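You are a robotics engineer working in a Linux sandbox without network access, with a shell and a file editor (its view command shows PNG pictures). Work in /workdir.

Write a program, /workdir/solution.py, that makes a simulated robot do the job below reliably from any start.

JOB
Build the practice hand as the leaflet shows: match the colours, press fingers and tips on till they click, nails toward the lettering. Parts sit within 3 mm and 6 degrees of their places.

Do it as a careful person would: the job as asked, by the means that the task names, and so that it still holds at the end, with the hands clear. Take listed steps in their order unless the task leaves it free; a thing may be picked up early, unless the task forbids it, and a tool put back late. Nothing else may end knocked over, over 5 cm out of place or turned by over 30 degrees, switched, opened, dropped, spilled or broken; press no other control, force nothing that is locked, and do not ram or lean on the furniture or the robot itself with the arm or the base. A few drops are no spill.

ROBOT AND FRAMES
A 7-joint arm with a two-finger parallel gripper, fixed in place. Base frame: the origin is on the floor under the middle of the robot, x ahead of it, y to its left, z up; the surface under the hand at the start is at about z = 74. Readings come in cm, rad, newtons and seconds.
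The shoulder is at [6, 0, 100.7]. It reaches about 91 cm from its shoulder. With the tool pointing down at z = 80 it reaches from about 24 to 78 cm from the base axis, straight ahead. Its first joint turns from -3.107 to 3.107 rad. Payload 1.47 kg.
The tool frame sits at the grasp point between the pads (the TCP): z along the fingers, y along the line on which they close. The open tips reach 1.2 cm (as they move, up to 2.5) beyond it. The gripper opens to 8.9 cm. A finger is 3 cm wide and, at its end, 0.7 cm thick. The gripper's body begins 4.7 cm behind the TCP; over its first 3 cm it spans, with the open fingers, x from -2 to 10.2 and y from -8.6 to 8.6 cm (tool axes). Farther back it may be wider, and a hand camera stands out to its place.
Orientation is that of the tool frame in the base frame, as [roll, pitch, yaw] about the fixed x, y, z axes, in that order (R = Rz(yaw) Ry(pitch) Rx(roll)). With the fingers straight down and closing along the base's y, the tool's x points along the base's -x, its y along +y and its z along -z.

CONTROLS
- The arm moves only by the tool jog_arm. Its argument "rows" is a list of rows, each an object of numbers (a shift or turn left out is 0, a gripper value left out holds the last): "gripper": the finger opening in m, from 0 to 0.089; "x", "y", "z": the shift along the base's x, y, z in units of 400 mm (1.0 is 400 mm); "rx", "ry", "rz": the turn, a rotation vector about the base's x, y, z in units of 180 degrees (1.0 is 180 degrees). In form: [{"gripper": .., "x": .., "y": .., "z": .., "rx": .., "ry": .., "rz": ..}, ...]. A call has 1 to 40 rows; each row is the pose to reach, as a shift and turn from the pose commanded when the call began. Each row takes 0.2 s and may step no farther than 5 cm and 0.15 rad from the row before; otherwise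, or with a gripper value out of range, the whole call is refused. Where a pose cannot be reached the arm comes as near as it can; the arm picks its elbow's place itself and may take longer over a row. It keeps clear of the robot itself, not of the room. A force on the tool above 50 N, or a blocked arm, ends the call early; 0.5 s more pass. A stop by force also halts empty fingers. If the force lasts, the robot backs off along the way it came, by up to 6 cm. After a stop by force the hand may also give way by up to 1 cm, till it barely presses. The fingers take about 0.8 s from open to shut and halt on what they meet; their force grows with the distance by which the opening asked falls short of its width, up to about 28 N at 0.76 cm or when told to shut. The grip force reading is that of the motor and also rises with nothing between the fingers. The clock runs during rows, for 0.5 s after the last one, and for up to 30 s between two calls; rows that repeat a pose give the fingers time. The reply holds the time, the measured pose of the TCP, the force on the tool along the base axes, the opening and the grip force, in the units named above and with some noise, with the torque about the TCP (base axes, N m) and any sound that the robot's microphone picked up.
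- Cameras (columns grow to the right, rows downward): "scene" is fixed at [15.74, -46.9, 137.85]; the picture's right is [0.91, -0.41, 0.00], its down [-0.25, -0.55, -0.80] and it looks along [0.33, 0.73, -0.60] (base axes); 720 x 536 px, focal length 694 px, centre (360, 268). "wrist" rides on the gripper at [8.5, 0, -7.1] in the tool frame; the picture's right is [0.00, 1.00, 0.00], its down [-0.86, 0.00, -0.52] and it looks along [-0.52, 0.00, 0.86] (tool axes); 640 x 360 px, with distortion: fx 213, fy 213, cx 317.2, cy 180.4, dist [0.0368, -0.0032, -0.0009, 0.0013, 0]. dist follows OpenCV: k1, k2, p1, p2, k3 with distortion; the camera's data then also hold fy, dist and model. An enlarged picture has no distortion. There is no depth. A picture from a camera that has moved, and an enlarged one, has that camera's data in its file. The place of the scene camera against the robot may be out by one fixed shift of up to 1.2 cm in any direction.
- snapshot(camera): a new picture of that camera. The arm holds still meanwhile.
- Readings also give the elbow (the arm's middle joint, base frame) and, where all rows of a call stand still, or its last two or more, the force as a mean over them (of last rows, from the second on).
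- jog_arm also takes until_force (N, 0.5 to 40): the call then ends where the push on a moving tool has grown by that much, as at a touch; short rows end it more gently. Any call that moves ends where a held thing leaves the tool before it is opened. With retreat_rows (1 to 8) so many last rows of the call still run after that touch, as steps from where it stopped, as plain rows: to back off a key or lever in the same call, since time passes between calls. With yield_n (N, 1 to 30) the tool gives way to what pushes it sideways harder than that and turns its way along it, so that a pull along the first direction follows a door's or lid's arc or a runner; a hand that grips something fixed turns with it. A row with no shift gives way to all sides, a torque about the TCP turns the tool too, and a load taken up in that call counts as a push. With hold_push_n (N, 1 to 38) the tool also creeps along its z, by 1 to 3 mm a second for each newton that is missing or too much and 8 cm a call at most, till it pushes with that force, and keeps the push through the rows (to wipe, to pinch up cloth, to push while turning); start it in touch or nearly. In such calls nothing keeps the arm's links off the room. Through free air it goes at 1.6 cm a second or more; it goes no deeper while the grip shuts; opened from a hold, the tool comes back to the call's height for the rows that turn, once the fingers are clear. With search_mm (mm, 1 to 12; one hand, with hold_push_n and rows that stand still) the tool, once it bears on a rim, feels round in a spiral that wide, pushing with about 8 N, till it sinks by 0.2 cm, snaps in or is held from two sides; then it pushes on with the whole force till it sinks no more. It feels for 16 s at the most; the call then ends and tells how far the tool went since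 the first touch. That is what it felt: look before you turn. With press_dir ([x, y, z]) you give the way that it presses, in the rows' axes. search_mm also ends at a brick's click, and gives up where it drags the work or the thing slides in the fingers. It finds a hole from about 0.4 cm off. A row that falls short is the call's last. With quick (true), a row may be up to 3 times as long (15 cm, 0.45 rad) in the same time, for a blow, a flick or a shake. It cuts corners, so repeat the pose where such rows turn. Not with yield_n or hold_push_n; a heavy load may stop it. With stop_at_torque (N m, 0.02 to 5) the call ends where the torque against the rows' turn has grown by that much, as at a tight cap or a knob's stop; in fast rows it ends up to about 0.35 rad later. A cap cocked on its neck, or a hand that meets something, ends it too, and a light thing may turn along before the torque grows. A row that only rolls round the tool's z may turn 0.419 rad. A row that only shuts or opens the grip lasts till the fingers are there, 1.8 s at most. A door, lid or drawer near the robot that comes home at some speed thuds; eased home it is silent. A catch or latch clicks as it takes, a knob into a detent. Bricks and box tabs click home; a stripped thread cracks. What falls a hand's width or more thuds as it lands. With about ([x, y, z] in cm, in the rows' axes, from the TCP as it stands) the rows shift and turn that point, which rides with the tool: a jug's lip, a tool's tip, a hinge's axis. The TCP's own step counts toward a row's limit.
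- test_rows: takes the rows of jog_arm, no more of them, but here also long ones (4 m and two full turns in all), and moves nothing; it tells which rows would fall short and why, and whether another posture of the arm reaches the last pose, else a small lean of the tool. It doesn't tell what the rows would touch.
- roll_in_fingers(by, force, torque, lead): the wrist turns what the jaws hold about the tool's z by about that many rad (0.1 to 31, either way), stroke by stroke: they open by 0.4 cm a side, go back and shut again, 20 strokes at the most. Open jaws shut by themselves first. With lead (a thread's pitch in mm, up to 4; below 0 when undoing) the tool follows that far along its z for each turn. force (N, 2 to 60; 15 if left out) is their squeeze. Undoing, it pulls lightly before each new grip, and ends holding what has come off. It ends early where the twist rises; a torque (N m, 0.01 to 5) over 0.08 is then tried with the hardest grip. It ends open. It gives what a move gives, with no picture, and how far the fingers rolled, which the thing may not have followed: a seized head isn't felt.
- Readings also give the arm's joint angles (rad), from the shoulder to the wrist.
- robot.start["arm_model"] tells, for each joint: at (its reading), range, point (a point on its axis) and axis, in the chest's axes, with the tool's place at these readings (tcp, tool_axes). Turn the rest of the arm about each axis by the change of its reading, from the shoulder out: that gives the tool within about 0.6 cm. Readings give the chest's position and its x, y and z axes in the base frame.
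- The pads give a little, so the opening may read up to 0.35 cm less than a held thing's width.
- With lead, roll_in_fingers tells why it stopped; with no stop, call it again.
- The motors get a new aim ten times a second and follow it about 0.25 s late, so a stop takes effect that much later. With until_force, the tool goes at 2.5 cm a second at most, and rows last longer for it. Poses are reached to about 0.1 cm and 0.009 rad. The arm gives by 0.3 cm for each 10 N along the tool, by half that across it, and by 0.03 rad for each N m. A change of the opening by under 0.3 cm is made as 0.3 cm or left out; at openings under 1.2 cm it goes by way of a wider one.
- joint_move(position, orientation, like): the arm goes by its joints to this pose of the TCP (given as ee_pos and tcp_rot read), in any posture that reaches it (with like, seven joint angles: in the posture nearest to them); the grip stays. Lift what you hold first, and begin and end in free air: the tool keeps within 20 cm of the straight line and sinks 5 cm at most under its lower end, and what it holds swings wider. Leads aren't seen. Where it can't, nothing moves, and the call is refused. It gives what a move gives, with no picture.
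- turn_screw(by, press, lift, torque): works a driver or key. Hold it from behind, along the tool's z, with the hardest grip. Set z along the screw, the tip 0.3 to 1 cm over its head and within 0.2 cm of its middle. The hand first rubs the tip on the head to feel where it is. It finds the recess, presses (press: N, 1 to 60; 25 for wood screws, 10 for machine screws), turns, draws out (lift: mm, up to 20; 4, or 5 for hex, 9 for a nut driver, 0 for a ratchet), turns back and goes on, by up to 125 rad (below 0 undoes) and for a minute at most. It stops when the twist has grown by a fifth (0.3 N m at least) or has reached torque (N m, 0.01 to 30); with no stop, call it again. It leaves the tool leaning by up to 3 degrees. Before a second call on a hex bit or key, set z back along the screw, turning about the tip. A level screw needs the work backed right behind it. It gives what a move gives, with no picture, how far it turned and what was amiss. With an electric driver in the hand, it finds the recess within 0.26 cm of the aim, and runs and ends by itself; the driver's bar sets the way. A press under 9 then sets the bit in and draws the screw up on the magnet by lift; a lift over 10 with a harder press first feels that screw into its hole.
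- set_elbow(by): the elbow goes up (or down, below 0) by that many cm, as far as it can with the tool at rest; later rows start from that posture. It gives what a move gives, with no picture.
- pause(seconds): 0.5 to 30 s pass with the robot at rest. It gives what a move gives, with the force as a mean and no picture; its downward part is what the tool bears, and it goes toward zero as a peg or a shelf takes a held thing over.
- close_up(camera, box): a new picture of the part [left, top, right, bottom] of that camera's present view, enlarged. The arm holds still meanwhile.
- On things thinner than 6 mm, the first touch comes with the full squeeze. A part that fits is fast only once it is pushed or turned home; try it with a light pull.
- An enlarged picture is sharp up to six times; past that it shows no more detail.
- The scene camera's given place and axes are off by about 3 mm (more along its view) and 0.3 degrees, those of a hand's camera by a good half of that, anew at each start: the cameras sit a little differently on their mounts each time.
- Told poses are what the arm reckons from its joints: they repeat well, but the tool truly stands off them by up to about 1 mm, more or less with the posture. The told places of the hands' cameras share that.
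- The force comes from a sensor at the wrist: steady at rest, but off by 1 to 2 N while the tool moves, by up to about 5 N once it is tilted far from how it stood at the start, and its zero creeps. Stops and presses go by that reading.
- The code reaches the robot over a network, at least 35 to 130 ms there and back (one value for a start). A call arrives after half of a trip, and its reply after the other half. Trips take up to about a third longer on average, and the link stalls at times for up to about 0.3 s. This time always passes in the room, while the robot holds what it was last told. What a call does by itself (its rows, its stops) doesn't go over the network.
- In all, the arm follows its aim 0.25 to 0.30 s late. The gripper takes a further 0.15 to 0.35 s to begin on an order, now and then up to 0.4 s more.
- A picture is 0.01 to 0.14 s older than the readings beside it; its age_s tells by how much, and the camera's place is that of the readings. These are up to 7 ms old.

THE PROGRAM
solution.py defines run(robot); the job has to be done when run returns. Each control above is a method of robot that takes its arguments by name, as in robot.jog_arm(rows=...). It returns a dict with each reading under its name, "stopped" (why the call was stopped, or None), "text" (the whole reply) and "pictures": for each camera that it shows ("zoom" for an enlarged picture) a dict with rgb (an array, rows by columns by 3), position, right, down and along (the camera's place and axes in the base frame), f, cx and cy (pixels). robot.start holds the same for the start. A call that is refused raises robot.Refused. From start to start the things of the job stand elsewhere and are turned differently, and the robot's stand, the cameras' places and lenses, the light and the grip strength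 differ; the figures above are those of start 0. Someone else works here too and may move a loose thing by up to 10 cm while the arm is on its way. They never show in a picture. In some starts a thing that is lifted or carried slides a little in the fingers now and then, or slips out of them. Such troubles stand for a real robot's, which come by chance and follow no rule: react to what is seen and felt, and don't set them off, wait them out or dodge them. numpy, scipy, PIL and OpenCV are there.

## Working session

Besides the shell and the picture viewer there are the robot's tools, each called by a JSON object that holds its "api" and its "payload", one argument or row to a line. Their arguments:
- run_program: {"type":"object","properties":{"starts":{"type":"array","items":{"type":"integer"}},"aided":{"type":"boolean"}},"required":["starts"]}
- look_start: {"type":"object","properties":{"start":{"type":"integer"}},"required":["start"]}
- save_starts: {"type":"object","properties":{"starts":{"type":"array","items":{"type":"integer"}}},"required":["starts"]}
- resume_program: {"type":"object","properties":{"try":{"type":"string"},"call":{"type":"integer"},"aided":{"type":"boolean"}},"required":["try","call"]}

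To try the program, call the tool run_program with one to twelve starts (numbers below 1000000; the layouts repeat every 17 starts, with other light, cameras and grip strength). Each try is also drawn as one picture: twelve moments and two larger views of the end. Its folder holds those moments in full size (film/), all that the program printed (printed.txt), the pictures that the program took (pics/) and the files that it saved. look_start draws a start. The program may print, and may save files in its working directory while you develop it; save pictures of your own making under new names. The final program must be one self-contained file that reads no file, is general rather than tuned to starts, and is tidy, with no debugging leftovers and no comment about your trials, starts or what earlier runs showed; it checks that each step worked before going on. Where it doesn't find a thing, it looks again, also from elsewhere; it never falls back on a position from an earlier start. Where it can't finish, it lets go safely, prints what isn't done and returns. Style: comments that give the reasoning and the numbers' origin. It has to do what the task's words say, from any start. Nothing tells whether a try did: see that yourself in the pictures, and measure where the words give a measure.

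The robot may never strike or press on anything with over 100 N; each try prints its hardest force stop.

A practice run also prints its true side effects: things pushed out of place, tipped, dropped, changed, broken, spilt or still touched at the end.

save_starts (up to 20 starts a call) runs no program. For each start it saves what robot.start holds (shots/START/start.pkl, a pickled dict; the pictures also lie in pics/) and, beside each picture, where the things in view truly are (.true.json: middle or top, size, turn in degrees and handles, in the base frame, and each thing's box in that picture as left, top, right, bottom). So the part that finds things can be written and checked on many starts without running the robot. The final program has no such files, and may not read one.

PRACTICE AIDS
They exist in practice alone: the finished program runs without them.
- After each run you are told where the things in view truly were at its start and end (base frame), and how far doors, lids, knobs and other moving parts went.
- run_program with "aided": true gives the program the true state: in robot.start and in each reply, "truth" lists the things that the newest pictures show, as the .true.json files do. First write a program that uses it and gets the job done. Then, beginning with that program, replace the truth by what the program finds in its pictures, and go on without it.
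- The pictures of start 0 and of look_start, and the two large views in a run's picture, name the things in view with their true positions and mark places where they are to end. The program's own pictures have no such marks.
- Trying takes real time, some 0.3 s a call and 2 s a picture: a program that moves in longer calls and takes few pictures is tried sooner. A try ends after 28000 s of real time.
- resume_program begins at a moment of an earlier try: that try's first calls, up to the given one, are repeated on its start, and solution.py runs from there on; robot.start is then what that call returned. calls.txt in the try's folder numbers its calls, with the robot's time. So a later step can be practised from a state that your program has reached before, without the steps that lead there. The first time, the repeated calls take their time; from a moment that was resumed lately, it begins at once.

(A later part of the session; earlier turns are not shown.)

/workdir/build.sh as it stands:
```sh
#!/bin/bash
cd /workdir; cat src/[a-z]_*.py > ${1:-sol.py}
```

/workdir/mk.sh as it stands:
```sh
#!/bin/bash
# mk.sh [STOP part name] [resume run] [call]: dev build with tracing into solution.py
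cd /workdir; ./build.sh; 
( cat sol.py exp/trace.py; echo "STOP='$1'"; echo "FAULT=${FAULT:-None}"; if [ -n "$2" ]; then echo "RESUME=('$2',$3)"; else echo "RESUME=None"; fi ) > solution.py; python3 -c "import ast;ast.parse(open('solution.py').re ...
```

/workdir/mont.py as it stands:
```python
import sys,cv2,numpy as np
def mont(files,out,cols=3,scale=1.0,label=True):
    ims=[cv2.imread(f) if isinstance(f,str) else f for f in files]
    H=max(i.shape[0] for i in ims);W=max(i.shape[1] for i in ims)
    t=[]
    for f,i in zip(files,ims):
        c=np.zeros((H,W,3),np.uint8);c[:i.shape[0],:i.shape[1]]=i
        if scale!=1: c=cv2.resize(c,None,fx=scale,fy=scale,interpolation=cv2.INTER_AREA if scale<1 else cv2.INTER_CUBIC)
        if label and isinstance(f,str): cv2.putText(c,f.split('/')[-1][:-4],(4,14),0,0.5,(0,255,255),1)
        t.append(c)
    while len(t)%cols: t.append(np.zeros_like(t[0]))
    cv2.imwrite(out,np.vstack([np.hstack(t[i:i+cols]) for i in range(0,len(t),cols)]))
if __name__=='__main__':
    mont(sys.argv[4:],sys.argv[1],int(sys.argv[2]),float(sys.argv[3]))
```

View /workdir/view/a.png

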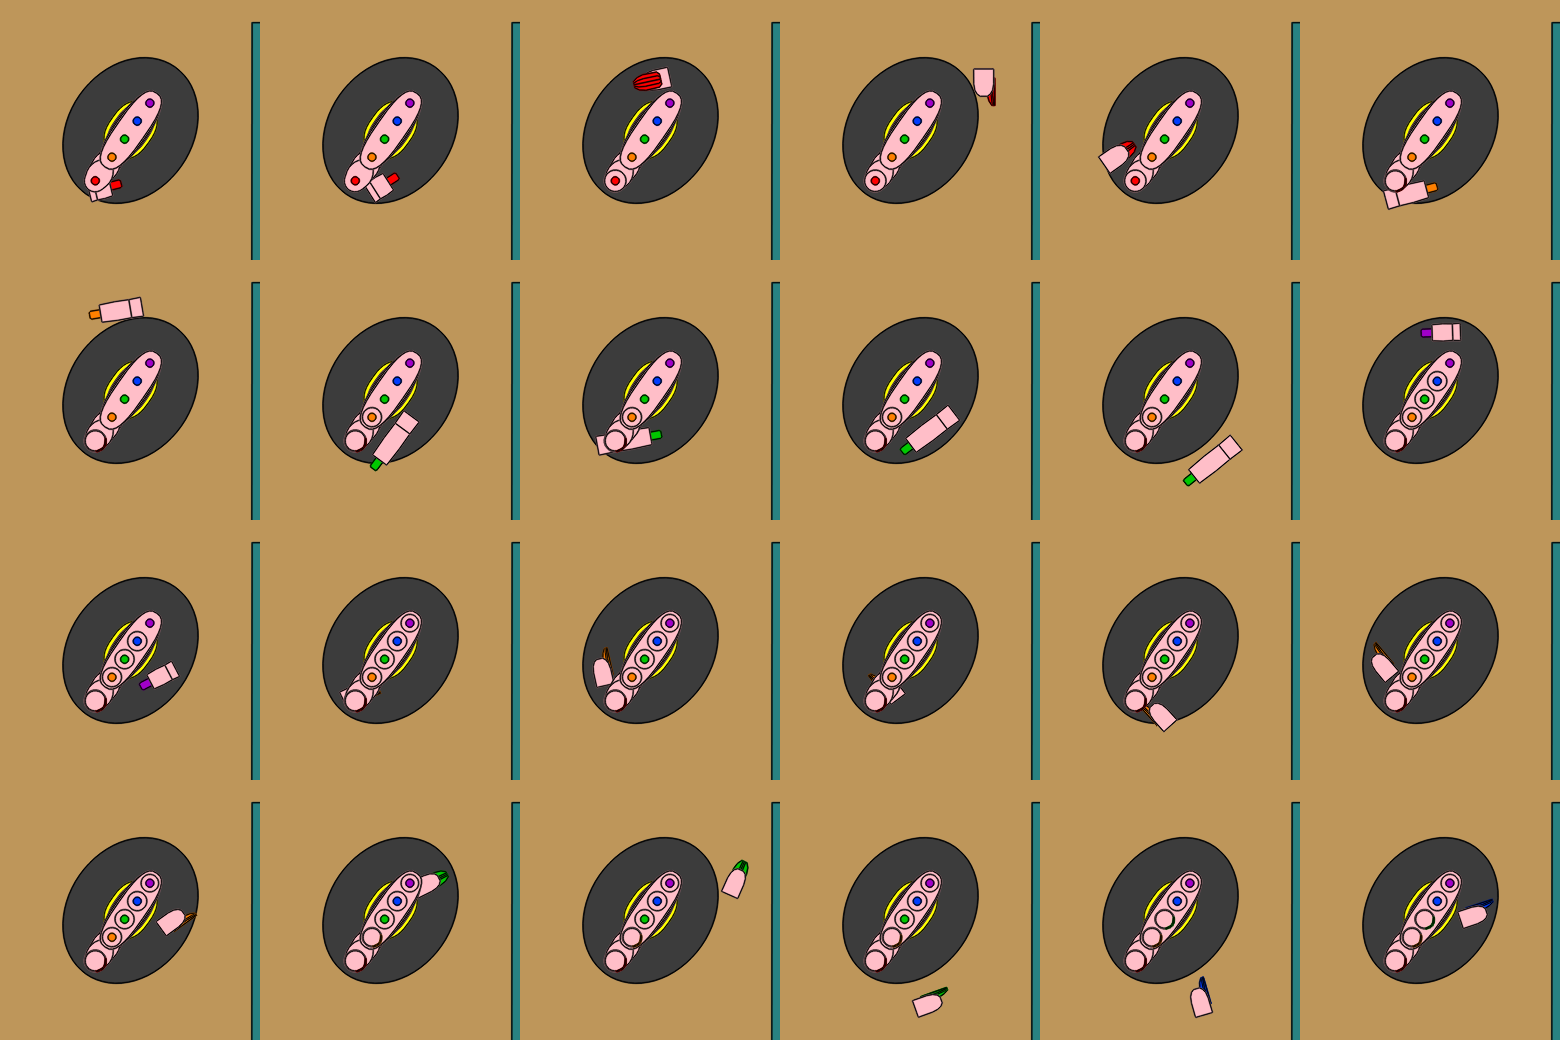

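```bash
cd /workdir; cat /tmp/v.py; cat off.py; cat bench_p.py; cat sm.sh lg.sh
```

```text
exec(open('/workdir/off.py').read())
import time
b=builder('033_start189',471); b.arm.aim=b.arm.tool; p=part(b,'orange finger')
t=time.time(); g=b.plan.grasp(p); print(g.use,g.merit,g.width,g.opening,angle(g.tool[:3,2],-Z),time.time()-t)
# coverage: random lying parts around the base at several build stages
rng=np.random.default_rng(1); w=b.world
from collections import Counter
names=['red finger','red tip','orange finger','green finger','blue finger','purple finger','orange tip','green tip','blue tip','purple tip']
for q in w.parts[3:]: q.pose=None; q.built=False
res=Counter(); bad=[]
for name in names:
    p=part(b,name)
    for k in range(12):
        while True:
            a=rng.uniform(0,2*np.pi); r=rng.uniform(0.5,1.45)
            at=carry(w.base.pose,[7.75*r*np.cos(a),6.2*r*np.sin(a),0]); at[2]=w.floor(at)
            P=lying(at,rng.uniform(0,360),rng.choice([0,110,-110,180]))
            P=shift(at[0]-p.centre(P)[0],at[1]-p.centre(P)[1],at[2]-carry(P,p.solid.points)[:,2].min())@P
            pts=carry(P,surface(p.solid.corners,0.3)); 
            if r<1: P=shift(max(0,(w.floor(pts)-pts[:,2]).max())*Z)@P; pts=carry(P,surface(p.solid.corners,0.3))
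            if (pts[:,2]-w.floor(pts)).min()<-0.05 or 0.9<r<1.05: continue
            if any(s.contains(T,pts).any() for s,T in w.things(p,w.base)): continue
            break
        p.pose=P; p.misses=[]; g=b.plan.grasp(p)
        kind='none' if g is None else g.use+('L' if g.width>2.5 else '')
        res['on' if r<1 else 'off',kind]+=1
        if g is None: bad.append(plan_view(b,w.base.centre(),13,260)); print(name,'r %.2f'%r)
    p.pose=w.seat(p); p.built=True
print(res)
while len(bad)%6: bad.append(bad[0]*0)
cv2.imwrite('/workdir/view/a.png',np.vstack([np.hstack(bad[i:i+6]) for i in range(0,min(len(bad),24),6)]))
# offline access to a run's saved state
import sys,types,pickle,glob,os
src=open('/workdir/sol.py').read()+open('/workdir/exp/trace.py').read()+"STOP=None\nRESUME=None\n"
exec(compile(src,'sol+trace','exec'),globals())
from mont import mont
class Fake:
    Refused=RuntimeError
    def __init__(s,run): s.start=pickle.load(open(f'/workdir/runs/{run}/start.pkl','rb'))
def builder(run,st):
    G.log=sys.stdout
    b=Builder(Fake(run))
    if not isinstance(st,dict): st=pickle.load(open(f'/workdir/runs/{run}/state/{st}.pkl','rb'))
    restore(b,st); b.arm.tool,b.arm.joints,b.arm.opening=st['tool'],st['joints'],st['opening']; return b
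def part(b,name): return next(p for p in b.world.parts if p.name==name)
def views_of(d):
    return [View(dict(rgb=cv2.imdecode(v['jpg'],1)[:,:,::-1],f=v['f'],cx=v['c'][0],cy=v['c'][1]),v['pose'],d['state']['gains'],[(jaws_solid(v['hand'][0]),v['hand'][1]),(knuckles_solid(v['hand'][0]),v['hand'][1])] if v['hand'] else []) for v in d['views']]
def fitfile(run,pat):
    f=sorted(glob.glob(f'/workdir/runs/{run}/fits/{pat}*'))[-1]; d=pickle.load(open(f,'rb')); G.truth=d['truth']; return builder(run,d['state']),views_of(d),d
def draw(v,things,others=()):
    im=np.clip(v.rgb[:,:,::-1],0,255).astype(np.uint8).copy()
    for i,(so,T) in enumerate(things):
        try: P,n,c=outline(so,T,v,[t for k,t in enumerate(things) if k!=i]+list(others))
        except Exception: continue
        for p in v.project(carry(T,P)): im[int(p[1]),int(p[0]):int(p[0])+2]=(255,255,0)
    return im
PAL=dict(red=(0,0,255),orange=(0,128,255),green=(0,200,0),blue=(255,60,0),purple=(200,0,160),gold=(0,255,255),board=(130,130,40),skin=(200,190,255),wood=(30,60,90),white=(255,255,255),black=(60,60,60))
def classes(view):
    S=np.stack([view.share(c) for c in PAL]); im=np.array(list(PAL.values()),np.uint8)[S.argmax(0)]; im[S.max(0)<0.5]=0; return im
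np.set_printoptions(precision=2,suppress=True,linewidth=200)
def plan_view(b,centre,half=10,px=640,extra=(),name=None):
    """schematic top view: x up, y left"""
    im=np.full((px,px,3),(90,150,190),np.uint8); k=px/2/half
    def P(p): p=np.asarray(p); return np.round(16*np.stack([px/2-(p[...,1]-centre[1])*k,px/2-(p[...,0]-centre[0])*k],-1)).astype(np.int32)
    pieces=[]
    for so,T in b.world.boards+b.world.things():
        for col,c in zip(so.colours,so.corners): c=carry(T,c); pieces.append((c[:,2].max(),col,c))
    for z,col,c in sorted(pieces,key=lambda t:t[0]):
        h=cv2.convexHull(P(c)); cv2.fillConvexPoly(im,h,PAL.get(col,(90,90,90)),cv2.LINE_AA,4); cv2.polylines(im,[h],True,(0,0,0),1,cv2.LINE_AA,4)
    for so,T in extra:
        for c in so.corners: cv2.polylines(im,[cv2.convexHull(P(carry(T,c)))],True,(255,255,255),1,cv2.LINE_AA,4)
    if name: cv2.imwrite(name,im)
    return im
# planning bench: fake arm, true poses.  usage: bench_p.py mode first last
exec(open('/workdir/off.py').read())
from multiprocessing import Pool
cv2.setNumThreads(1)
EV=[]; EX=[]; VERB=False
def TRACE(tag,*a,**k):
    if tag=='grasp':
        EV.append(('grasp',a[0].name,a[1].use,a[1].joints,a[1].merit))
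        if VERB: _print('   grasp',a[0].name,a[1].use,'%.2f'%a[1].merit,R(a[1].joints,1),R(a[0].centre(),1))
    if tag=='build' and VERB: _print(a[0] and a[0].name,a[1])
    if tag=='build' and len([e for e in EV if e[0]=='trouble'])>7: raise SystemExit
def print(*a):
    EV.append(('trouble',' '.join(a)))
    if VERB: _print(*a)
def in_sight(*a): return True
def outline(*a): return [range(99)]
RUNS=[r[len('/workdir/runs/'):] for r in sorted(glob.glob('/workdir/runs/02[34]_*'))]
def layout(run):
    st=pickle.load(open(sorted(glob.glob(f'/workdir/runs/{run}/state/*.pkl'))[0],'rb'))
    c0,c1=[p[:3,3] for p in st['boards']]; F=upright((c0+c1)/2,heading(c0-c1))
    return dict(F=F,boards=[inverse(F)@p for p in st['boards']],leaf=inverse(F)@st['fixtures'][2],parts=[inverse(F)@p['pose'] for p in st['parts']],run=run)
LAY=sorted((layout(r) for r in RUNS),key=lambda l:int(l['run'].split('start')[1])%17)
def clash(so,P,things,grow=0.0):
    pts=carry(P,surface(so.corners,0.25))
    return any(s.contains(p,pts).any() for s,p in things if np.linalg.norm(carry(p,s.middle)-carry(P,so.middle))<s.radius+so.radius)
def make(mode,seed,w):
    rng=np.random.default_rng(seed); pick=lambda:LAY[rng.integers(17)]
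    if mode=='real': A=B=C=D=LAY[seed%17]; F=A['F']
    else:
        A,B,C,D,E=[pick() for _ in range(5)]; F=E['F']
        if abs(heading(F[:3,0])+45)<10:
            s=np.array([rng.uniform(22,39),rng.uniform(-59,-48),0]); s[0]=min(s[0],39-(-s[1]-49)*0.9); F=upright([6,0,74],-45)@shift(-s)
    bo=[F@A['boards'][0],F@B['boards'][1]]
    w.boards=[(board_solid(b[0]),p) for b,p in zip(BOARDS,bo)]
    w.fixtures=[(pins_solid(*b[1:]),p) for b,p in zip(BOARDS,bo)]+[(leaflet_solid(),F@D['leaf'])]
    w.base.pose=F@C['parts'][0]@turn(Z,0 if mode=='real' else rng.uniform(0,360))
    w.ring.pose,w.palm.pose=F@B['parts'][1],F@B['parts'][2]
    for p,P in list(zip(w.parts,A['parts']))[3:]: p.pose=F@P
    for p in w.parts[1:]:
        if w.gap(p,p.pose)<-0.15: p.pose=shift(-w.gap(p,p.pose)*Z)@p.pose
    if mode=='real': return
    for p in w.parts[1:]:
        if clash(p.solid,p.pose,[(w.base.solid,w.base.pose),w.fixtures[2]]) or mode=='rand' and rng.random()<0.8: p.pose=None
    for p in w.parts[1:]:
        while p.pose is None:
            big=p.kind in('ring','palm'); b=bo[big]
            at=carry(b,[rng.uniform(-10,10),rng.uniform(-12,12),0] if big else [rng.uniform(-13,16),rng.uniform(-15,13),0]); at[2]=w.floor(at)
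            if p.kind=='ring' or p.kind=='palm' and rng.random()<0.7: P=upright(at,rng.uniform(0,360))
            else:
                roll=rng.choice([0,180]) if big else rng.choice([103,-103,125,-125,180,0])
                P=lying(at,rng.uniform(0,360),roll); P=nudge(P,np.append([0,0,0],unit(np.cross(Z,P[:3,2]))*(0.065 if big else 0.03)),at)
                P=shift(at[0]-p.centre(P)[0],at[1]-p.centre(P)[1],at[2]-carry(P,p.solid.points)[:,2].min())@P
            pts=carry(P,p.solid.points); low=pts[pts[:,2]<at[2]+0.5]
            if w.floor(pts).max()>at[2]+0.01 or np.mean(w.floor(low)==at[2])<0.7 or np.linalg.norm(p.centre(P)[:2]-[6,0])>(83 if big else 72): continue
            if not clash(p.solid,P,w.things()): p.pose=P
class FakeArm(Arm):
    def __init__(s,robot):
        Arm.__init__(s,robot); s.rows=0
    def settle(s): pass
    def lift_elbow(s): pass
    def view(s,*a): return None
    def swing(s,pose,joints): EV.append(('trouble','unwind')); s.tool=s.aim=pose; s.joints=joints
    def push(s,*a): pass
    def jog(s,*stops,opening=None,step=4.8,**o):
        s.reply=dict(stopped=None,wrist_force=[0,0,0])
        if opening is not None: s.opening=max(opening,s.least())
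        if o.get('until_force')==3: stops=[shift(1.5*Z)@stops[-1]]; s.reply['stopped']='force'
        for p in stops:
            j=s.chain.solve(p,s.joints,0.0)
            if j is None: EV.append(('trouble','no ik')); return
            b=s.owner
            if b.holds and b.holds.kind in('finger','tip'):
                c0,c1=[b.holds.centre(t@b.grasp.held) for t in (s.tool,p)]
                n=1 if step>4 else int(apart(s.tool,p)/step)+1
                EX.append((b.grasp.use,(c0[2]+c1[2])/2-75.5,np.linalg.norm(c1-c0),n*(step>1.9)))
            s.joints,s.tool,s.aim=j,p,p; s.rows+=1
class Sim(Builder):
    def __init__(s,mode,seed):
        robot=Fake(RUNS[0]); s.arm,s.world=FakeArm(robot),World(); s.plan=Planner(s.arm,s.world); s.holds=s.grasp=None
        make(mode,seed,s.world); s.arm.least=lambda:1.8; s.arm.owner=s; s.rng=np.random.default_rng(seed)
    def survey(s): s.overlook(s.world.boards[1][1][:3,3]); s.overlook(s.world.boards[0][1][:3,3])
    def confirm(s,*a): return True
    def trust(s,*a): pass
    def check_grip(s,*a):
        g=s.grasp
        if s.holds.kind=="palm" and g.use=="stand" and not getattr(s,"sw",0):
            s.sw=1; ax=np.cross((s.arm.tool@g.held)[:3,2],Z); P=nudge(s.arm.tool@g.held,np.append([0,0,0],unit(ax)*0.3),carry(s.arm.tool@g.held,9.6*Z)); s.grasp=g._replace(held=inverse(s.arm.tool)@P); return True
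    def grips(s): return True
    def let_go(s):
        p=s.holds; Builder.let_go(s); p.pose=nudge(p.pose,np.array([*s.rng.normal(0,0.05,2),0,0,0,s.rng.normal(0,0.07)]),p.centre())
    def slide_on(s,part,tool): s.arm.jog(tool); EV.append(('mount',part.name,s.arm.joints))
    def press(s,part): part.home=True
    def inspect(s,part):
        if s.plan.regrip(part) is None: EV.append(('note','no regrip '+part.name))
    def review(s):
        Builder.review(s)
        for p in s.world.parts[3:]:
            if p.kind=='tip' and s.plan.regrip(p) is None: EV.append(('note','no late regrip '+p.name))
def one(a):
    EV.clear(); EX.clear(); t=time.process_time(); b=Sim(*a)
    try: b.build()
    except (Trouble,SystemExit): pass
    except Exception: EV.append(('trouble',traceback.format_exc()[-400:]))
    todo=[p.name for p in b.world.parts if not p.right]
    g=[e for e in EV if e[0]=='grasp'][1::2]
    line='%s %d %s cpu %.0f grasps %d shifts %d J1 %.2f %s %s'%(*a,'FAIL '+todo[0] if todo else 'ok',time.process_time()-t,len(g),sum(e[2]=='shift' for e in g),max([e[3][0]+0.7*e[3][2] for e in g],default=0),dict(Counter(e[1].replace('Trying again: ','') for e in EV if e[0]=='trouble')) or '',[e[1] for e in EV if e[0]=='note'] or '')
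    for use in ('fit','stand','shift'):
        e=np.array([x[1:] for x in EX if x[0]==use]+[(0,0,0)]); line+=' | %s rows %d hi %d h*r %.0f cm %.0f'%(use,e[:,2].sum(),e[e[:,0]>6,2].sum(),e[:,0]@e[:,2],e[:,1].sum())
    _print(line,flush=True); return b
def quiet(a): one(a)
if __name__=='__main__' and len(sys.argv)>3:
    with Pool(int(sys.argv[4]) if len(sys.argv)>4 else 2) as P: P.map(quiet,[(sys.argv[1],s) for s in range(int(sys.argv[2]),int(sys.argv[3]))],1)
#!/bin/bash
# sm.sh run: short summary of a run
grep -E "====|FAULT|PRINT|REFUSED|END|Error|jaws|heard': 'thud|slid \[[^]]*\]$" runs/$1/log.txt | cut -c1-${2:-130} | sed -E 's/ cpu [0-9]+$//' | awk '/====/{printf "\n%s %s %s %s:",$1,$2,$5,($6 ~ /^[0-9]/ ? "" : $6);next} /slid/{printf " %s%s%s",$4,","$5,","$6;next} {printf "\n      %s",$0}'; echo
#!/bin/bash
# lg.sh run [from call] [to call] [all]: the log of a run
f=runs/$1/log.txt; awk -v a=${2:-0} -v b=${3:-99999} '($1+0>=a && $1+0<=b) || $1 !~ /^[0-9]+$/' $f | sed -E "s/\{'stops so far[^}]*\}//" | if [ -n "$4" ]; then cat; else grep -v -E '^[0-9]+ t[0-9]+   \. (jog [0-9]+|joi )  \[.*[0-9]  $| cfm |^ '; fi | cut -c1-190
```

```bash
cd /workdir; ./mk.sh ""; tail -3 solution.py; rm -rf src_bak6; cp -r src src_bak6; timeout 570 python3 bench_p.py real 0 17 2>&1 | cut -c1-120
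```

```text
STOP=''
FAULT=None
RESUME=None
real 0 ok cpu 39 grasps 21 shifts 1 J1 0.81   | fit rows 168 hi 97 h*r 1627 cm 439 | stand rows 213 hi 5 h*r 526 cm 158 
real 1 ok cpu 58 grasps 25 shifts 3 J1 1.80   | fit rows 241 hi 107 h*r 2050 cm 544 | stand rows 281 hi 5 h*r 662 cm 184
real 2 ok cpu 45 grasps 23 shifts 2 J1 0.92   | fit rows 191 hi 89 h*r 1647 cm 461 | stand rows 234 hi 12 h*r 600 cm 167
real 3 ok cpu 67 grasps 26 shifts 4 J1 1.38   | fit rows 269 hi 101 h*r 2008 cm 535 | stand rows 262 hi 0 h*r 551 cm 201
real 4 ok cpu 60 grasps 25 shifts 3 J1 1.67   | fit rows 240 hi 99 h*r 1957 cm 518 | stand rows 247 hi 3 h*r 594 cm 168 
real 5 ok cpu 45 grasps 23 shifts 1 J1 1.66   | fit rows 205 hi 114 h*r 1902 cm 415 | stand rows 271 hi 5 h*r 699 cm 235
real 6 ok cpu 46 grasps 24 shifts 2 J1 1.54   | fit rows 205 hi 88 h*r 1716 cm 512 | stand rows 242 hi 19 h*r 696 cm 214
real 7 ok cpu 43 grasps 22 shifts 1 J1 1.63   | fit rows 194 hi 99 h*r 1733 cm 495 | stand rows 228 hi 2 h*r 526 cm 182 
real 8 ok cpu 50 grasps 24 shifts 2 J1 1.75   | fit rows 186 hi 97 h*r 1751 cm 482 | stand rows 224 hi 1 h*r 504 cm 166 
real 9 ok cpu 40 grasps 22 shifts 0 J1 1.84   | fit rows 236 hi 106 h*r 1981 cm 547 | stand rows 239 hi 0 h*r 519 cm 154
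real 10 ok cpu 57 grasps 25 shifts 3 J1 0.96   | fit rows 196 hi 102 h*r 1831 cm 492 | stand rows 243 hi 12 h*r 653 cm 1
real 11 ok cpu 54 grasps 25 shifts 3 J1 0.89   | fit rows 184 hi 90 h*r 1667 cm 459 | stand rows 250 hi 35 h*r 819 cm 19
real 12 ok cpu 46 grasps 23 shifts 2 J1 1.67   | fit rows 257 hi 94 h*r 1866 cm 532 | stand rows 247 hi 0 h*r 503 cm 146
real 13 ok cpu 74 grasps 31 shifts 8 J1 1.68   | fit rows 272 hi 117 h*r 2149 cm 498 | stand rows 245 hi 4 h*r 529 cm 11
real 14 ok cpu 59 grasps 26 shifts 4 J1 1.70   | fit rows 202 hi 93 h*r 1752 cm 511 | stand rows 256 hi 0 h*r 501 cm 167
real 16 ok cpu 39 grasps 21 shifts 1 J1 1.81   | fit rows 262 hi 102 h*r 2019 cm 514 | stand rows 195 hi 0 h*r 416 cm 17
real 15 ok cpu 60 grasps 27 shifts 5 J1 1.48   | fit rows 211 hi 94 h*r 1755 cm 529 | stand rows 233 hi 0 h*r 508 cm 146
```

{"api": "run_program", "payload": {
  "starts": [204,205,206,207,208,209,210,211,212],
  "aided": true
}}

```text
start 204: the program ran to its end; ended at 962 s after 863 calls; force stops 0; side effects: none; picture: runs/034_start204/film.png
truly, at the start (base frame, cm): hand base middle [44.6, 25.9, 76.7], turned -130.0 degrees; wrist ring middle [55.6, 42.6, 75.5], turned 13.0 degrees; plastic palm middle [54.2, 54.1, 79.8], turned -83.0 degrees; plastic thumb middle [52.5, 1.3, 75.8], turned -45.0 degrees; red nailed fingertip middle [48.2, -0.4, 75.7], turned 47.0 degrees; orange pegged finger middle [39.0, 1.1, 75.7], turned 152.0 degrees; orange nailed fingertip middle [49.1, -5.4, 75.6], turned -12.0 degrees; green pegged finger middle [54.8, 7.4, 75.7], turned -150.0 degrees; green nailed fingertip middle [50.5, -11.1, 74.9], turned 48.0 degrees; blue pegged finger middle [55.8, -3.0, 77.7], turned -90.0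 degrees; blue nailed fingertip middle [42.8, 11.9, 75.6], turned 88.0 degrees; purple pegged finger middle [50.8, 6.0, 76.7], turned -90.0 degrees; purple nailed fingertip middle [55.1, -13.2, 74.7], turned 38.0 degrees; parts board middle [48.0, 3.0, 74.8], turned -90.0 degrees; practice hand leaflet middle [74.7, 16.5, 87.3], turned -83.0 degrees; parts board middle [48.0, 47.5, 75.2], turned -90.0 degrees
truly, at the end (base frame, cm): hand base middle [44.6, 25.9, 76.7], turned -130.0 degrees; wrist ring middle [44.7, 25.9, 76.5], turned 50.0 degrees; plastic palm middle [45.6, 26.9, 82.2], turned -130.0 degrees; plastic thumb middle [48.7, 30.6, 84.5], turned -52.0 degrees; red nailed fingertip middle [48.7, 30.6, 86.8], turned -129.0 degrees; orange pegged finger middle [46.8, 28.4, 88.9], turned 130.0 degrees; orange nailed fingertip middle [46.8, 28.4, 92.2], turned -129.0 degrees; green pegged finger middle [45.4, 26.7, 89.5], turned -108.0 degrees; green nailed fingertip middle [45.4, 26.8, 93.4], turned -129.0 degrees; blue pegged finger middle [44.0, 25.0, 89.1], turned -28.0 degrees; blue nailed fingertip middle [43.9, 25.1, 92.7], turned -129.0 degrees; purple pegged finger middle [42.5, 23.4, 88.2], turned -58.0 degrees; purple nailed fingertip middle [42.5, 23.4, 90.8], turned -131.0 degrees; practice hand leaflet middle [74.7, 16.5, 87.3], turned -83.0 degrees; parts board middle [48.0, 47.5, 75.2], turned -90.0 degrees; parts board middle [48.0, 3.0, 74.8], turned -90.0 degrees
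Trying again: the ring has slipped from the jaws
Trying again: the green tip has slipped from the jaws
Trying again: the green tip has moved
The hand is built.

start 205: the program ran to its end; ended at 1132 s after 938 calls; force stops 0; side effects: none; picture: runs/034_start205/film.png
truly, at the start (base frame, cm): hand base middle [8.2, 61.0, 76.7], turned 159.0 degrees; wrist ring middle [-6.7, 71.1, 75.5], turned -23.0 degrees; plastic palm middle [-0.3, 77.1, 79.8], turned 138.0 degrees; plastic thumb middle [36.4, 37.0, 75.0], turned -64.0 degrees; red nailed fingertip middle [29.4, 42.1, 75.7], turned -114.0 degrees; orange pegged finger middle [22.6, 46.1, 75.7], turned 67.0 degrees; orange nailed fingertip middle [34.8, 51.0, 75.6], turned 64.0 degrees; green pegged finger middle [21.8, 57.1, 74.9], turned 114.0 degrees; green nailed fingertip middle [23.6, 40.1, 75.6], turned -78.0 degrees; blue pegged finger middle [36.0, 31.2, 74.9], turned 18.0 degrees; blue nailed fingertip middle [16.3, 41.5, 75.6], turned -23.0 degrees; purple pegged finger middle [43.8, 42.2, 74.8], turned -8.0 degrees; purple nailed fingertip middle [39.5, 39.6, 74.8], turned 148.0 degrees; parts board middle [28.3, 46.7, 74.8], turned -45.0 degrees
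truly, at the end (base frame, cm): hand base middle [8.2, 61.0, 76.7], turned 159.0 degrees; wrist ring middle [8.2, 61.0, 76.5], turned 158.0 degrees; plastic palm middle [9.5, 60.5, 82.2], turned 159.0 degrees; plastic thumb middle [14.0, 58.7, 84.5], turned 158.0 degrees; red nailed fingertip middle [14.0, 58.8, 86.9], turned 160.0 degrees; orange pegged finger middle [11.3, 59.8, 88.9], turned -53.0 degrees; orange nailed fingertip middle [11.3, 59.8, 92.2], turned 156.0 degrees; green pegged finger middle [9.2, 60.6, 89.5], turned 65.0 degrees; green nailed fingertip middle [9.2, 60.6, 93.4], turned 157.0 degrees; blue pegged finger middle [7.2, 61.4, 89.1], turned 43.0 degrees; blue nailed fingertip middle [7.2, 61.4, 92.7], turned 159.0 degrees; purple pegged finger middle [5.1, 62.1, 88.2], turned 155.0 degrees; purple nailed fingertip middle [5.1, 62.2, 90.8], turned 160.0 degrees; practice hand leaflet middle [29.1, 82.1, 87.3], turned -41.0 degrees; parts board middle [28.3, 46.7, 74.8], turned -45.0 degrees; parts board middle [-3.2, 78.1, 75.2], turned -45.0 degrees
Trying again: the jaws missed the red tip
The hand is built.

start 206: the program ran to its end; ended at 1052 s after 842 calls; force stops 0; side effects: none; picture: runs/034_start206/film.png
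truly, at the start (base frame, cm): hand base middle [49.6, 19.7, 76.7], turned -35.0 degrees; wrist ring middle [45.6, 51.0, 75.5], turned -29.0 degrees; plastic palm middle [50.1, 37.9, 79.8], turned 167.0 degrees; plastic thumb middle [47.3, 1.6, 75.8], turned -68.0 degrees; red nailed fingertip middle [40.8, 1.0, 76.6], turned -90.0 degrees; orange pegged finger middle [45.0, -17.2, 74.9], turned 73.0 degrees; orange nailed fingertip middle [51.9, -3.5, 75.6], turned -39.0 degrees; green pegged finger middle [40.4, 5.2, 75.7], turned -156.0 degrees; green nailed fingertip middle [37.3, -3.2, 75.6], turned -65.0 degrees; blue pegged finger middle [52.2, -7.6, 75.7], turned -62.0 degrees; blue nailed fingertip middle [52.0, 4.9, 75.6], turned -24.0 degrees; purple pegged finger middle [56.1, -14.3, 74.8], turned -53.0 degrees; purple nailed fingertip middle [45.6, -10.1, 75.5], turned -88.0 degrees; parts board middle [47.6, 42.4, 75.2], turned -91.0 degrees; practice hand leaflet middle [75.5, 21.7, 87.3], turned -89.0 degrees
truly, at the end (base frame, cm): hand base middle [49.7, 19.7, 76.7], turned -35.0 degrees; wrist ring middle [49.7, 19.7, 76.5], turned -35.0 degrees; plastic palm middle [48.5, 20.5, 82.2], turned -35.0 degrees; plastic thumb middle [44.6, 23.2, 84.5], turned -108.0 degrees; red nailed fingertip middle [44.6, 23.2, 86.8], turned -37.0 degrees; orange pegged finger middle [47.0, 21.6, 88.9], turned -140.0 degrees; orange nailed fingertip middle [46.9, 21.5, 92.2], turned -36.0 degrees; green pegged finger middle [48.8, 20.3, 89.5], turned 85.0 degrees; green nailed fingertip middle [48.7, 20.3, 93.4], turned -35.0 degrees; blue pegged finger middle [50.6, 19.0, 89.1], turned 25.0 degrees; blue nailed fingertip middle [50.5, 19.0, 92.7], turned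 -36.0 degrees; purple pegged finger middle [52.4, 17.8, 88.2], turned 52.0 degrees; purple nailed fingertip middle [52.3, 17.7, 90.9], turned -35.0 degrees; practice hand leaflet middle [75.5, 21.7, 87.3], turned -89.0 degrees; parts board middle [48.0, -2.0, 74.8], turned -90.0 degrees
The hand is built.

start 207: the program ran to its end; ended at 1418 s after 1190 calls; force stops 0; side effects: none; picture: runs/034_start207/film.png
truly, at the start (base frame, cm): hand base middle [26.3, 53.0, 76.7], turned 127.0 degrees; wrist ring middle [24.4, 75.4, 75.5], turned 150.0 degrees; plastic palm middle [14.4, 82.9, 79.8], turned -66.0 degrees; plastic thumb middle [50.6, 25.5, 75.0], turned -29.0 degrees; red nailed fingertip middle [51.7, 46.9, 75.7], turned 16.0 degrees; orange pegged finger middle [45.3, 49.0, 75.7], turned -132.0 degrees; orange nailed fingertip middle [43.4, 45.6, 75.6], turned 45.0 degrees; green pegged finger middle [45.3, 55.7, 75.7], turned 13.0 degrees; green nailed fingertip middle [56.1, 33.4, 74.8], turned 92.0 degrees; blue pegged finger middle [60.6, 35.5, 74.9], turned 50.0 degrees; blue nailed fingertip middle [34.3, 37.0, 75.6], turned -68.0 degrees; purple pegged finger middle [59.8, 40.4, 74.8], turned -23.0 degrees; purple nailed fingertip middle [45.2, 42.2, 75.5], turned -1.0 degrees; parts board middle [46.0, 43.1, 74.8], turned -45.0 degrees; parts board middle [14.5, 74.6, 75.2], turned -45.0 degrees
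truly, at the end (base frame, cm): hand base middle [26.3, 53.0, 76.7], turned 127.0 degrees; wrist ring middle [26.3, 53.0, 76.5], turned 126.0 degrees; plastic palm middle [27.1, 51.9, 82.2], turned 125.0 degrees; plastic thumb middle [29.9, 47.9, 84.5], turned 21.0 degrees; red nailed fingertip middle [29.9, 48.0, 86.8], turned 125.0 degrees; orange pegged finger middle [28.2, 50.3, 88.9], turned 37.0 degrees; orange nailed fingertip middle [28.2, 50.3, 92.2], turned 126.0 degrees; green pegged finger middle [26.9, 52.1, 89.5], turned -82.0 degrees; green nailed fingertip middle [26.9, 52.1, 93.4], turned 126.0 degrees; blue pegged finger middle [25.6, 53.9, 89.1], turned 59.0 degrees; blue nailed fingertip middle [25.7, 53.9, 92.7], turned 127.0 degrees; purple pegged finger middle [24.4, 55.7, 88.2], turned 83.0 degrees; purple nailed fingertip middle [24.4, 55.7, 90.8], turned 127.0 degrees; parts board middle [45.9, 43.1, 74.8], turned -45.0 degrees; practice hand leaflet middle [53.4, 71.7, 87.3], turned -48.0 degrees; parts board middle [14.5, 74.6, 75.2], turned -45.0 degrees
Trying again: the green finger has slipped from the jaws
Trying again: the green finger has slid in the jaws
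Trying again: the green tip has slipped from the jaws
The hand is built.

start 208: the program ran to its end; ended at 1130 s after 952 calls; force stops 0; side effects: none; picture: runs/034_start208/film.png
truly, at the start (base frame, cm): hand base middle [19.5, 57.7, 76.7], turned -62.0 degrees; wrist ring middle [-0.1, 59.4, 75.3], turned 166.0 degrees; plastic palm middle [4.8, 81.5, 79.8], turned -68.0 degrees; plastic thumb middle [46.1, 28.4, 75.0], turned 59.0 degrees; red nailed fingertip middle [47.1, 34.6, 75.0], turned 109.0 degrees; orange pegged finger middle [42.7, 33.9, 75.7], turned 139.0 degrees; orange nailed fingertip middle [41.8, 25.6, 74.8], turned -42.0 degrees; green pegged finger middle [15.6, 30.6, 74.9], turned -158.0 degrees; green nailed fingertip middle [31.2, 32.1, 75.6], turned 75.0 degrees; blue pegged finger middle [35.9, 38.1, 75.7], turned 59.0 degrees; blue nailed fingertip middle [20.4, 31.7, 74.9], turned 160.0 degrees; purple pegged finger middle [40.7, 36.0, 75.6], turned 57.0 degrees; purple nailed fingertip middle [47.2, 32.5, 74.8], turned 158.0 degrees; parts board middle [35.7, 39.1, 74.8], turned -42.0 degrees
truly, at the end (base frame, cm): hand base middle [19.5, 57.7, 76.7], turned -62.0 degrees; wrist ring middle [19.5, 57.7, 76.5], turned 119.0 degrees; plastic palm middle [18.8, 58.9, 82.2], turned -61.0 degrees; plastic thumb middle [16.5, 63.1, 84.5], turned 46.0 degrees; red nailed fingertip middle [16.4, 63.1, 86.8], turned -61.0 degrees; orange pegged finger middle [17.9, 60.6, 88.9], turned 71.0 degrees; orange nailed fingertip middle [17.9, 60.6, 92.2], turned -60.0 degrees; green pegged finger middle [19.0, 58.7, 89.5], turned 76.0 degrees; green nailed fingertip middle [18.9, 58.7, 93.5], turned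 -60.0 degrees; blue pegged finger middle [20.0, 56.7, 89.1], turned -31.0 degrees; blue nailed fingertip middle [20.0, 56.7, 92.7], turned -59.0 degrees; purple pegged finger middle [21.1, 54.8, 88.2], turned -19.0 degrees; purple nailed fingertip middle [21.1, 54.8, 90.8], turned -61.0 degrees; practice hand leaflet middle [41.0, 72.3, 87.3], turned -53.0 degrees; parts board middle [4.2, 70.5, 75.2], turned -45.0 degrees
Trying again: the purple tip has slipped from the jaws
The hand is built.

start 209: the program ran to its end; ended at 1255 s after 1103 calls; force stops 0; side effects: none; picture: runs/034_start209/film.png
truly, at the start (base frame, cm): hand base middle [30.1, 60.8, 76.7], turned 49.0 degrees; wrist ring middle [10.4, 65.4, 75.5], turned 15.0 degrees; plastic palm middle [8.5, 77.6, 79.8], turned -135.0 degrees; plastic thumb middle [48.2, 51.0, 75.8], turned -131.0 degrees; red nailed fingertip middle [53.2, 33.5, 74.9], turned 73.0 degrees; orange pegged finger middle [45.1, 39.4, 75.7], turned -97.0 degrees; orange nailed fingertip middle [42.6, 30.8, 75.6], turned -110.0 degrees; green pegged finger middle [45.7, 57.6, 75.5], turned 70.0 degrees; green nailed fingertip middle [58.6, 36.4, 74.8], turned -130.0 degrees; blue pegged finger middle [47.4, 26.5, 74.9], turned -121.0 degrees; blue nailed fingertip middle [40.1, 52.2, 74.9], turned -123.0 degrees; purple pegged finger middle [48.2, 45.6, 75.6], turned -89.0 degrees; purple nailed fingertip middle [52.3, 28.0, 74.7], turned 91.0 degrees
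truly, at the end (base frame, cm): hand base middle [30.2, 60.8, 76.7], turned 49.0 degrees; wrist ring middle [30.1, 60.7, 76.5], turned 50.0 degrees; plastic palm middle [29.2, 59.7, 82.2], turned 49.0 degrees; plastic thumb middle [26.1, 56.0, 84.5], turned -170.0 degrees; red nailed fingertip middle [26.1, 56.0, 86.8], turned 48.0 degrees; orange pegged finger middle [28.0, 58.2, 89.0], turned -161.0 degrees; orange nailed fingertip middle [28.0, 58.2, 92.4], turned 48.0 degrees; green pegged finger middle [29.4, 59.9, 89.5], turned -140.0 degrees; green nailed fingertip middle [29.5, 59.8, 93.4], turned 51.0 degrees; blue pegged finger middle [30.9, 61.5, 89.1], turned -83.0 degrees; blue nailed fingertip middle [30.9, 61.5, 92.7], turned 49.0 degrees; purple pegged finger middle [32.3, 63.2, 88.2], turned 6.0 degrees; purple nailed fingertip middle [32.4, 63.2, 90.8], turned 48.0 degrees; parts board middle [15.5, 72.4, 75.2], turned -44.0 degrees; practice hand leaflet middle [51.9, 77.2, 87.3], turned -52.0 degrees; parts board middle [46.0, 43.1, 74.8], turned -45.0 degrees
Trying again: the green tip has slipped from the jaws
Trying again: the blue tip has slipped from the jaws
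Trying again: the blue tip has moved
Trying again: too little room to take the purple tip that way
Trying again: the purple tip has slipped from the jaws
The hand is built.

start 210: the program ran to its end; ended at 219 s after 243 calls; force stops 0; side effects: none; picture: runs/034_start210/film.png
truly, at the start (base frame, cm): hand base middle [22.0, 59.6, 76.7], turned 39.0 degrees; wrist ring middle [9.1, 72.1, 75.5], turned 74.0 degrees; plastic palm middle [17.3, 77.3, 79.8], turned 168.0 degrees; plastic thumb middle [42.8, 44.4, 75.8], turned -112.0 degrees; red nailed fingertip middle [50.0, 38.0, 75.0], turned 1.0 degrees; orange pegged finger middle [32.6, 42.2, 75.7], turned -2.0 degrees; orange nailed fingertip middle [34.1, 34.4, 75.6], turned -19.0 degrees; green pegged finger middle [25.3, 42.0, 75.7], turned -77.0 degrees; green nailed fingertip middle [38.8, 45.5, 75.6], turned -144.0 degrees; blue pegged finger middle [45.9, 32.5, 74.9], turned 35.0 degrees; blue nailed fingertip middle [30.6, 50.1, 74.9], turned -121.0 degrees; purple pegged finger middle [54.2, 38.9, 74.8], turned -133.0 degrees; purple nailed fingertip middle [53.0, 34.5, 74.8], turned 15.0 degrees; parts board middle [38.9, 43.1, 74.8], turned -45.0 degrees
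truly, at the end (base frame, cm): hand base middle [22.0, 59.6, 76.7], turned 39.0 degrees; wrist ring middle [21.9, 59.6, 76.5], turned 40.0 degrees; plastic palm middle [30.5, 53.3, 76.3], turned 165.0 degrees; plastic thumb middle [42.8, 44.4, 75.8], turned -112.0 degrees; red nailed fingertip middle [50.0, 38.0, 75.0], turned 1.0 degrees; orange pegged finger middle [32.6, 42.2, 75.7], turned -2.0 degrees; orange nailed fingertip middle [34.2, 34.4, 75.7], turned -18.0 degrees; green pegged finger middle [25.3, 42.0, 75.7], turned -78.0 degrees; green nailed fingertip middle [38.8, 45.5, 75.7], turned -142.0 degrees; blue pegged finger middle [45.9, 32.5, 74.9], turned 35.0 degrees; blue nailed fingertip middle [25.7, 45.1, 74.9], turned -141.0 degrees; purple pegged finger middle [54.2, 38.9, 74.8], turned -133.0 degrees; purple nailed fingertip middle [53.0, 34.5, 74.8], turned 15.0 degrees; practice hand leaflet middle [46.0, 75.5, 87.3], turned -41.0 degrees; parts board middle [38.9, 43.1, 74.8], turned -45.0 degrees; parts board middle [8.9, 75.7, 75.2], turned -41.0 degrees
Trying again: the ring has slipped from the jaws
Trying again: the palm has slipped from the jaws
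Trying again: no way to take the palm
Trying again: no way to take the palm
Trying again: no way to take the palm
Trying again: no way to take the palm
Trying again: no way to take the palm
Trying again: no way to take the palm
Trying again: no way to take the palm
Trying again: no way to take the palm
Trying again: no way to take the palm
Trying again: no way to take the palm
Giving up: no way to take the palm
Not done: palm, red finger, red tip, orange finger, green finger, blue finger, purple finger, orange tip, green tip, blue tip, purple tip

start 211: the program ran to its end; ended at 989 s after 820 calls; force stops 0; side effects: none; picture: runs/034_start211/film.png
truly, at the start (base frame, cm): hand base middle [18.9, 54.6, 76.7], turned -130.0 degrees; wrist ring middle [2.0, 65.0, 75.5], turned 128.0 degrees; plastic palm middle [13.2, 70.3, 79.8], turned -67.0 degrees; plastic thumb middle [52.1, 33.7, 75.0], turned 59.0 degrees; red nailed fingertip middle [47.5, 30.2, 74.9], turned 93.0 degrees; orange pegged finger middle [29.8, 36.2, 75.7], turned -39.0 degrees; orange nailed fingertip middle [31.3, 28.7, 75.6], turned 80.0 degrees; green pegged finger middle [21.7, 42.7, 75.3], turned -105.0 degrees; green nailed fingertip middle [36.2, 22.4, 74.8], turned -48.0 degrees; blue pegged finger middle [40.9, 35.2, 75.7], turned -62.0 degrees; blue nailed fingertip middle [29.2, 41.9, 76.6], turned -45.0 degrees; purple pegged finger middle [36.1, 45.7, 75.6], turned 142.0 degrees; purple nailed fingertip middle [25.0, 35.5, 75.5], turned -134.0 degrees; parts board middle [35.4, 39.6, 74.8], turned -45.0 degrees
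truly, at the end (base frame, cm): hand base middle [18.9, 54.7, 76.7], turned -130.0 degrees; wrist ring middle [18.9, 54.7, 76.5], turned 50.0 degrees; plastic palm middle [19.8, 55.8, 82.2], turned -130.0 degrees; plastic thumb middle [22.9, 59.5, 84.5], turned 120.0 degrees; red nailed fingertip middle [22.8, 59.5, 86.9], turned -129.0 degrees; orange pegged finger middle [21.0, 57.2, 88.9], turned 5.0 degrees; orange nailed fingertip middle [21.0, 57.3, 92.2], turned -128.0 degrees; green pegged finger middle [19.6, 55.5, 89.5], turned -119.0 degrees; green nailed fingertip middle [19.6, 55.6, 93.4], turned -129.0 degrees; blue pegged finger middle [18.2, 53.8, 89.1], turned -46.0 degrees; blue nailed fingertip middle [18.2, 53.9, 92.7], turned -129.0 degrees; purple pegged finger middle [16.8, 52.1, 88.2], turned 160.0 degrees; purple nailed fingertip middle [16.8, 52.2, 90.8], turned -128.0 degrees; practice hand leaflet middle [38.9, 75.4, 87.3], turned -44.0 degrees; parts board middle [5.4, 70.8, 75.2], turned -52.0 degrees
Trying again: the red finger has slipped from the jaws
The hand is built.

start 212: the program ran to its end; ended at 997 s after 850 calls; force stops 0; side effects: none; picture: runs/034_start212/film.png
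truly, at the start (base frame, cm): hand base middle [20.3, 59.5, 76.7], turned -50.0 degrees; wrist ring middle [-4.1, 77.3, 75.3], turned -175.0 degrees; plastic palm middle [10.8, 72.1, 79.8], turned 17.0 degrees; plastic thumb middle [38.8, 40.9, 75.9], turned 113.0 degrees; red nailed fingertip middle [40.5, 33.2, 75.7], turned -147.0 degrees; orange pegged finger middle [52.1, 34.5, 74.9], turned 57.0 degrees; orange nailed fingertip middle [35.1, 45.3, 75.6], turned -147.0 degrees; green pegged finger middle [25.5, 43.5, 75.7], turned 76.0 degrees; green nailed fingertip middle [44.5, 25.5, 74.8], turned 8.0 degrees; blue pegged finger middle [43.0, 37.7, 75.7], turned 31.0 degrees; blue nailed fingertip middle [27.3, 31.4, 75.6], turned 45.0 degrees; purple pegged finger middle [47.3, 30.1, 74.8], turned -160.0 degrees; purple nailed fingertip middle [37.5, 37.4, 75.5], turned 82.0 degrees; parts board middle [35.4, 39.6, 74.8], turned -45.0 degrees
truly, at the end (base frame, cm): hand base middle [20.3, 59.6, 76.7], turned -50.0 degrees; wrist ring middle [20.3, 59.6, 76.5], turned 130.0 degrees; plastic palm middle [19.5, 60.6, 82.2], turned -51.0 degrees; plastic thumb middle [16.4, 64.3, 84.5], turned -145.0 degrees; red nailed fingertip middle [16.4, 64.3, 86.8], turned -50.0 degrees; orange pegged finger middle [18.3, 62.1, 88.9], turned -23.0 degrees; orange nailed fingertip middle [18.2, 62.1, 92.2], turned -50.0 degrees; green pegged finger middle [19.6, 60.4, 89.5], turned -44.0 degrees; green nailed fingertip middle [19.6, 60.4, 93.4], turned -51.0 degrees; blue pegged finger middle [21.0, 58.7, 89.1], turned -29.0 degrees; blue nailed fingertip middle [21.0, 58.7, 92.7], turned -50.0 degrees; purple pegged finger middle [22.4, 57.0, 88.2], turned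 18.0 degrees; purple nailed fingertip middle [22.4, 57.0, 90.8], turned -51.0 degrees; practice hand leaflet middle [34.8, 78.5, 87.3], turned -54.0 degrees; parts board middle [3.9, 71.1, 75.2], turned -45.0 degrees
The hand is built.
```

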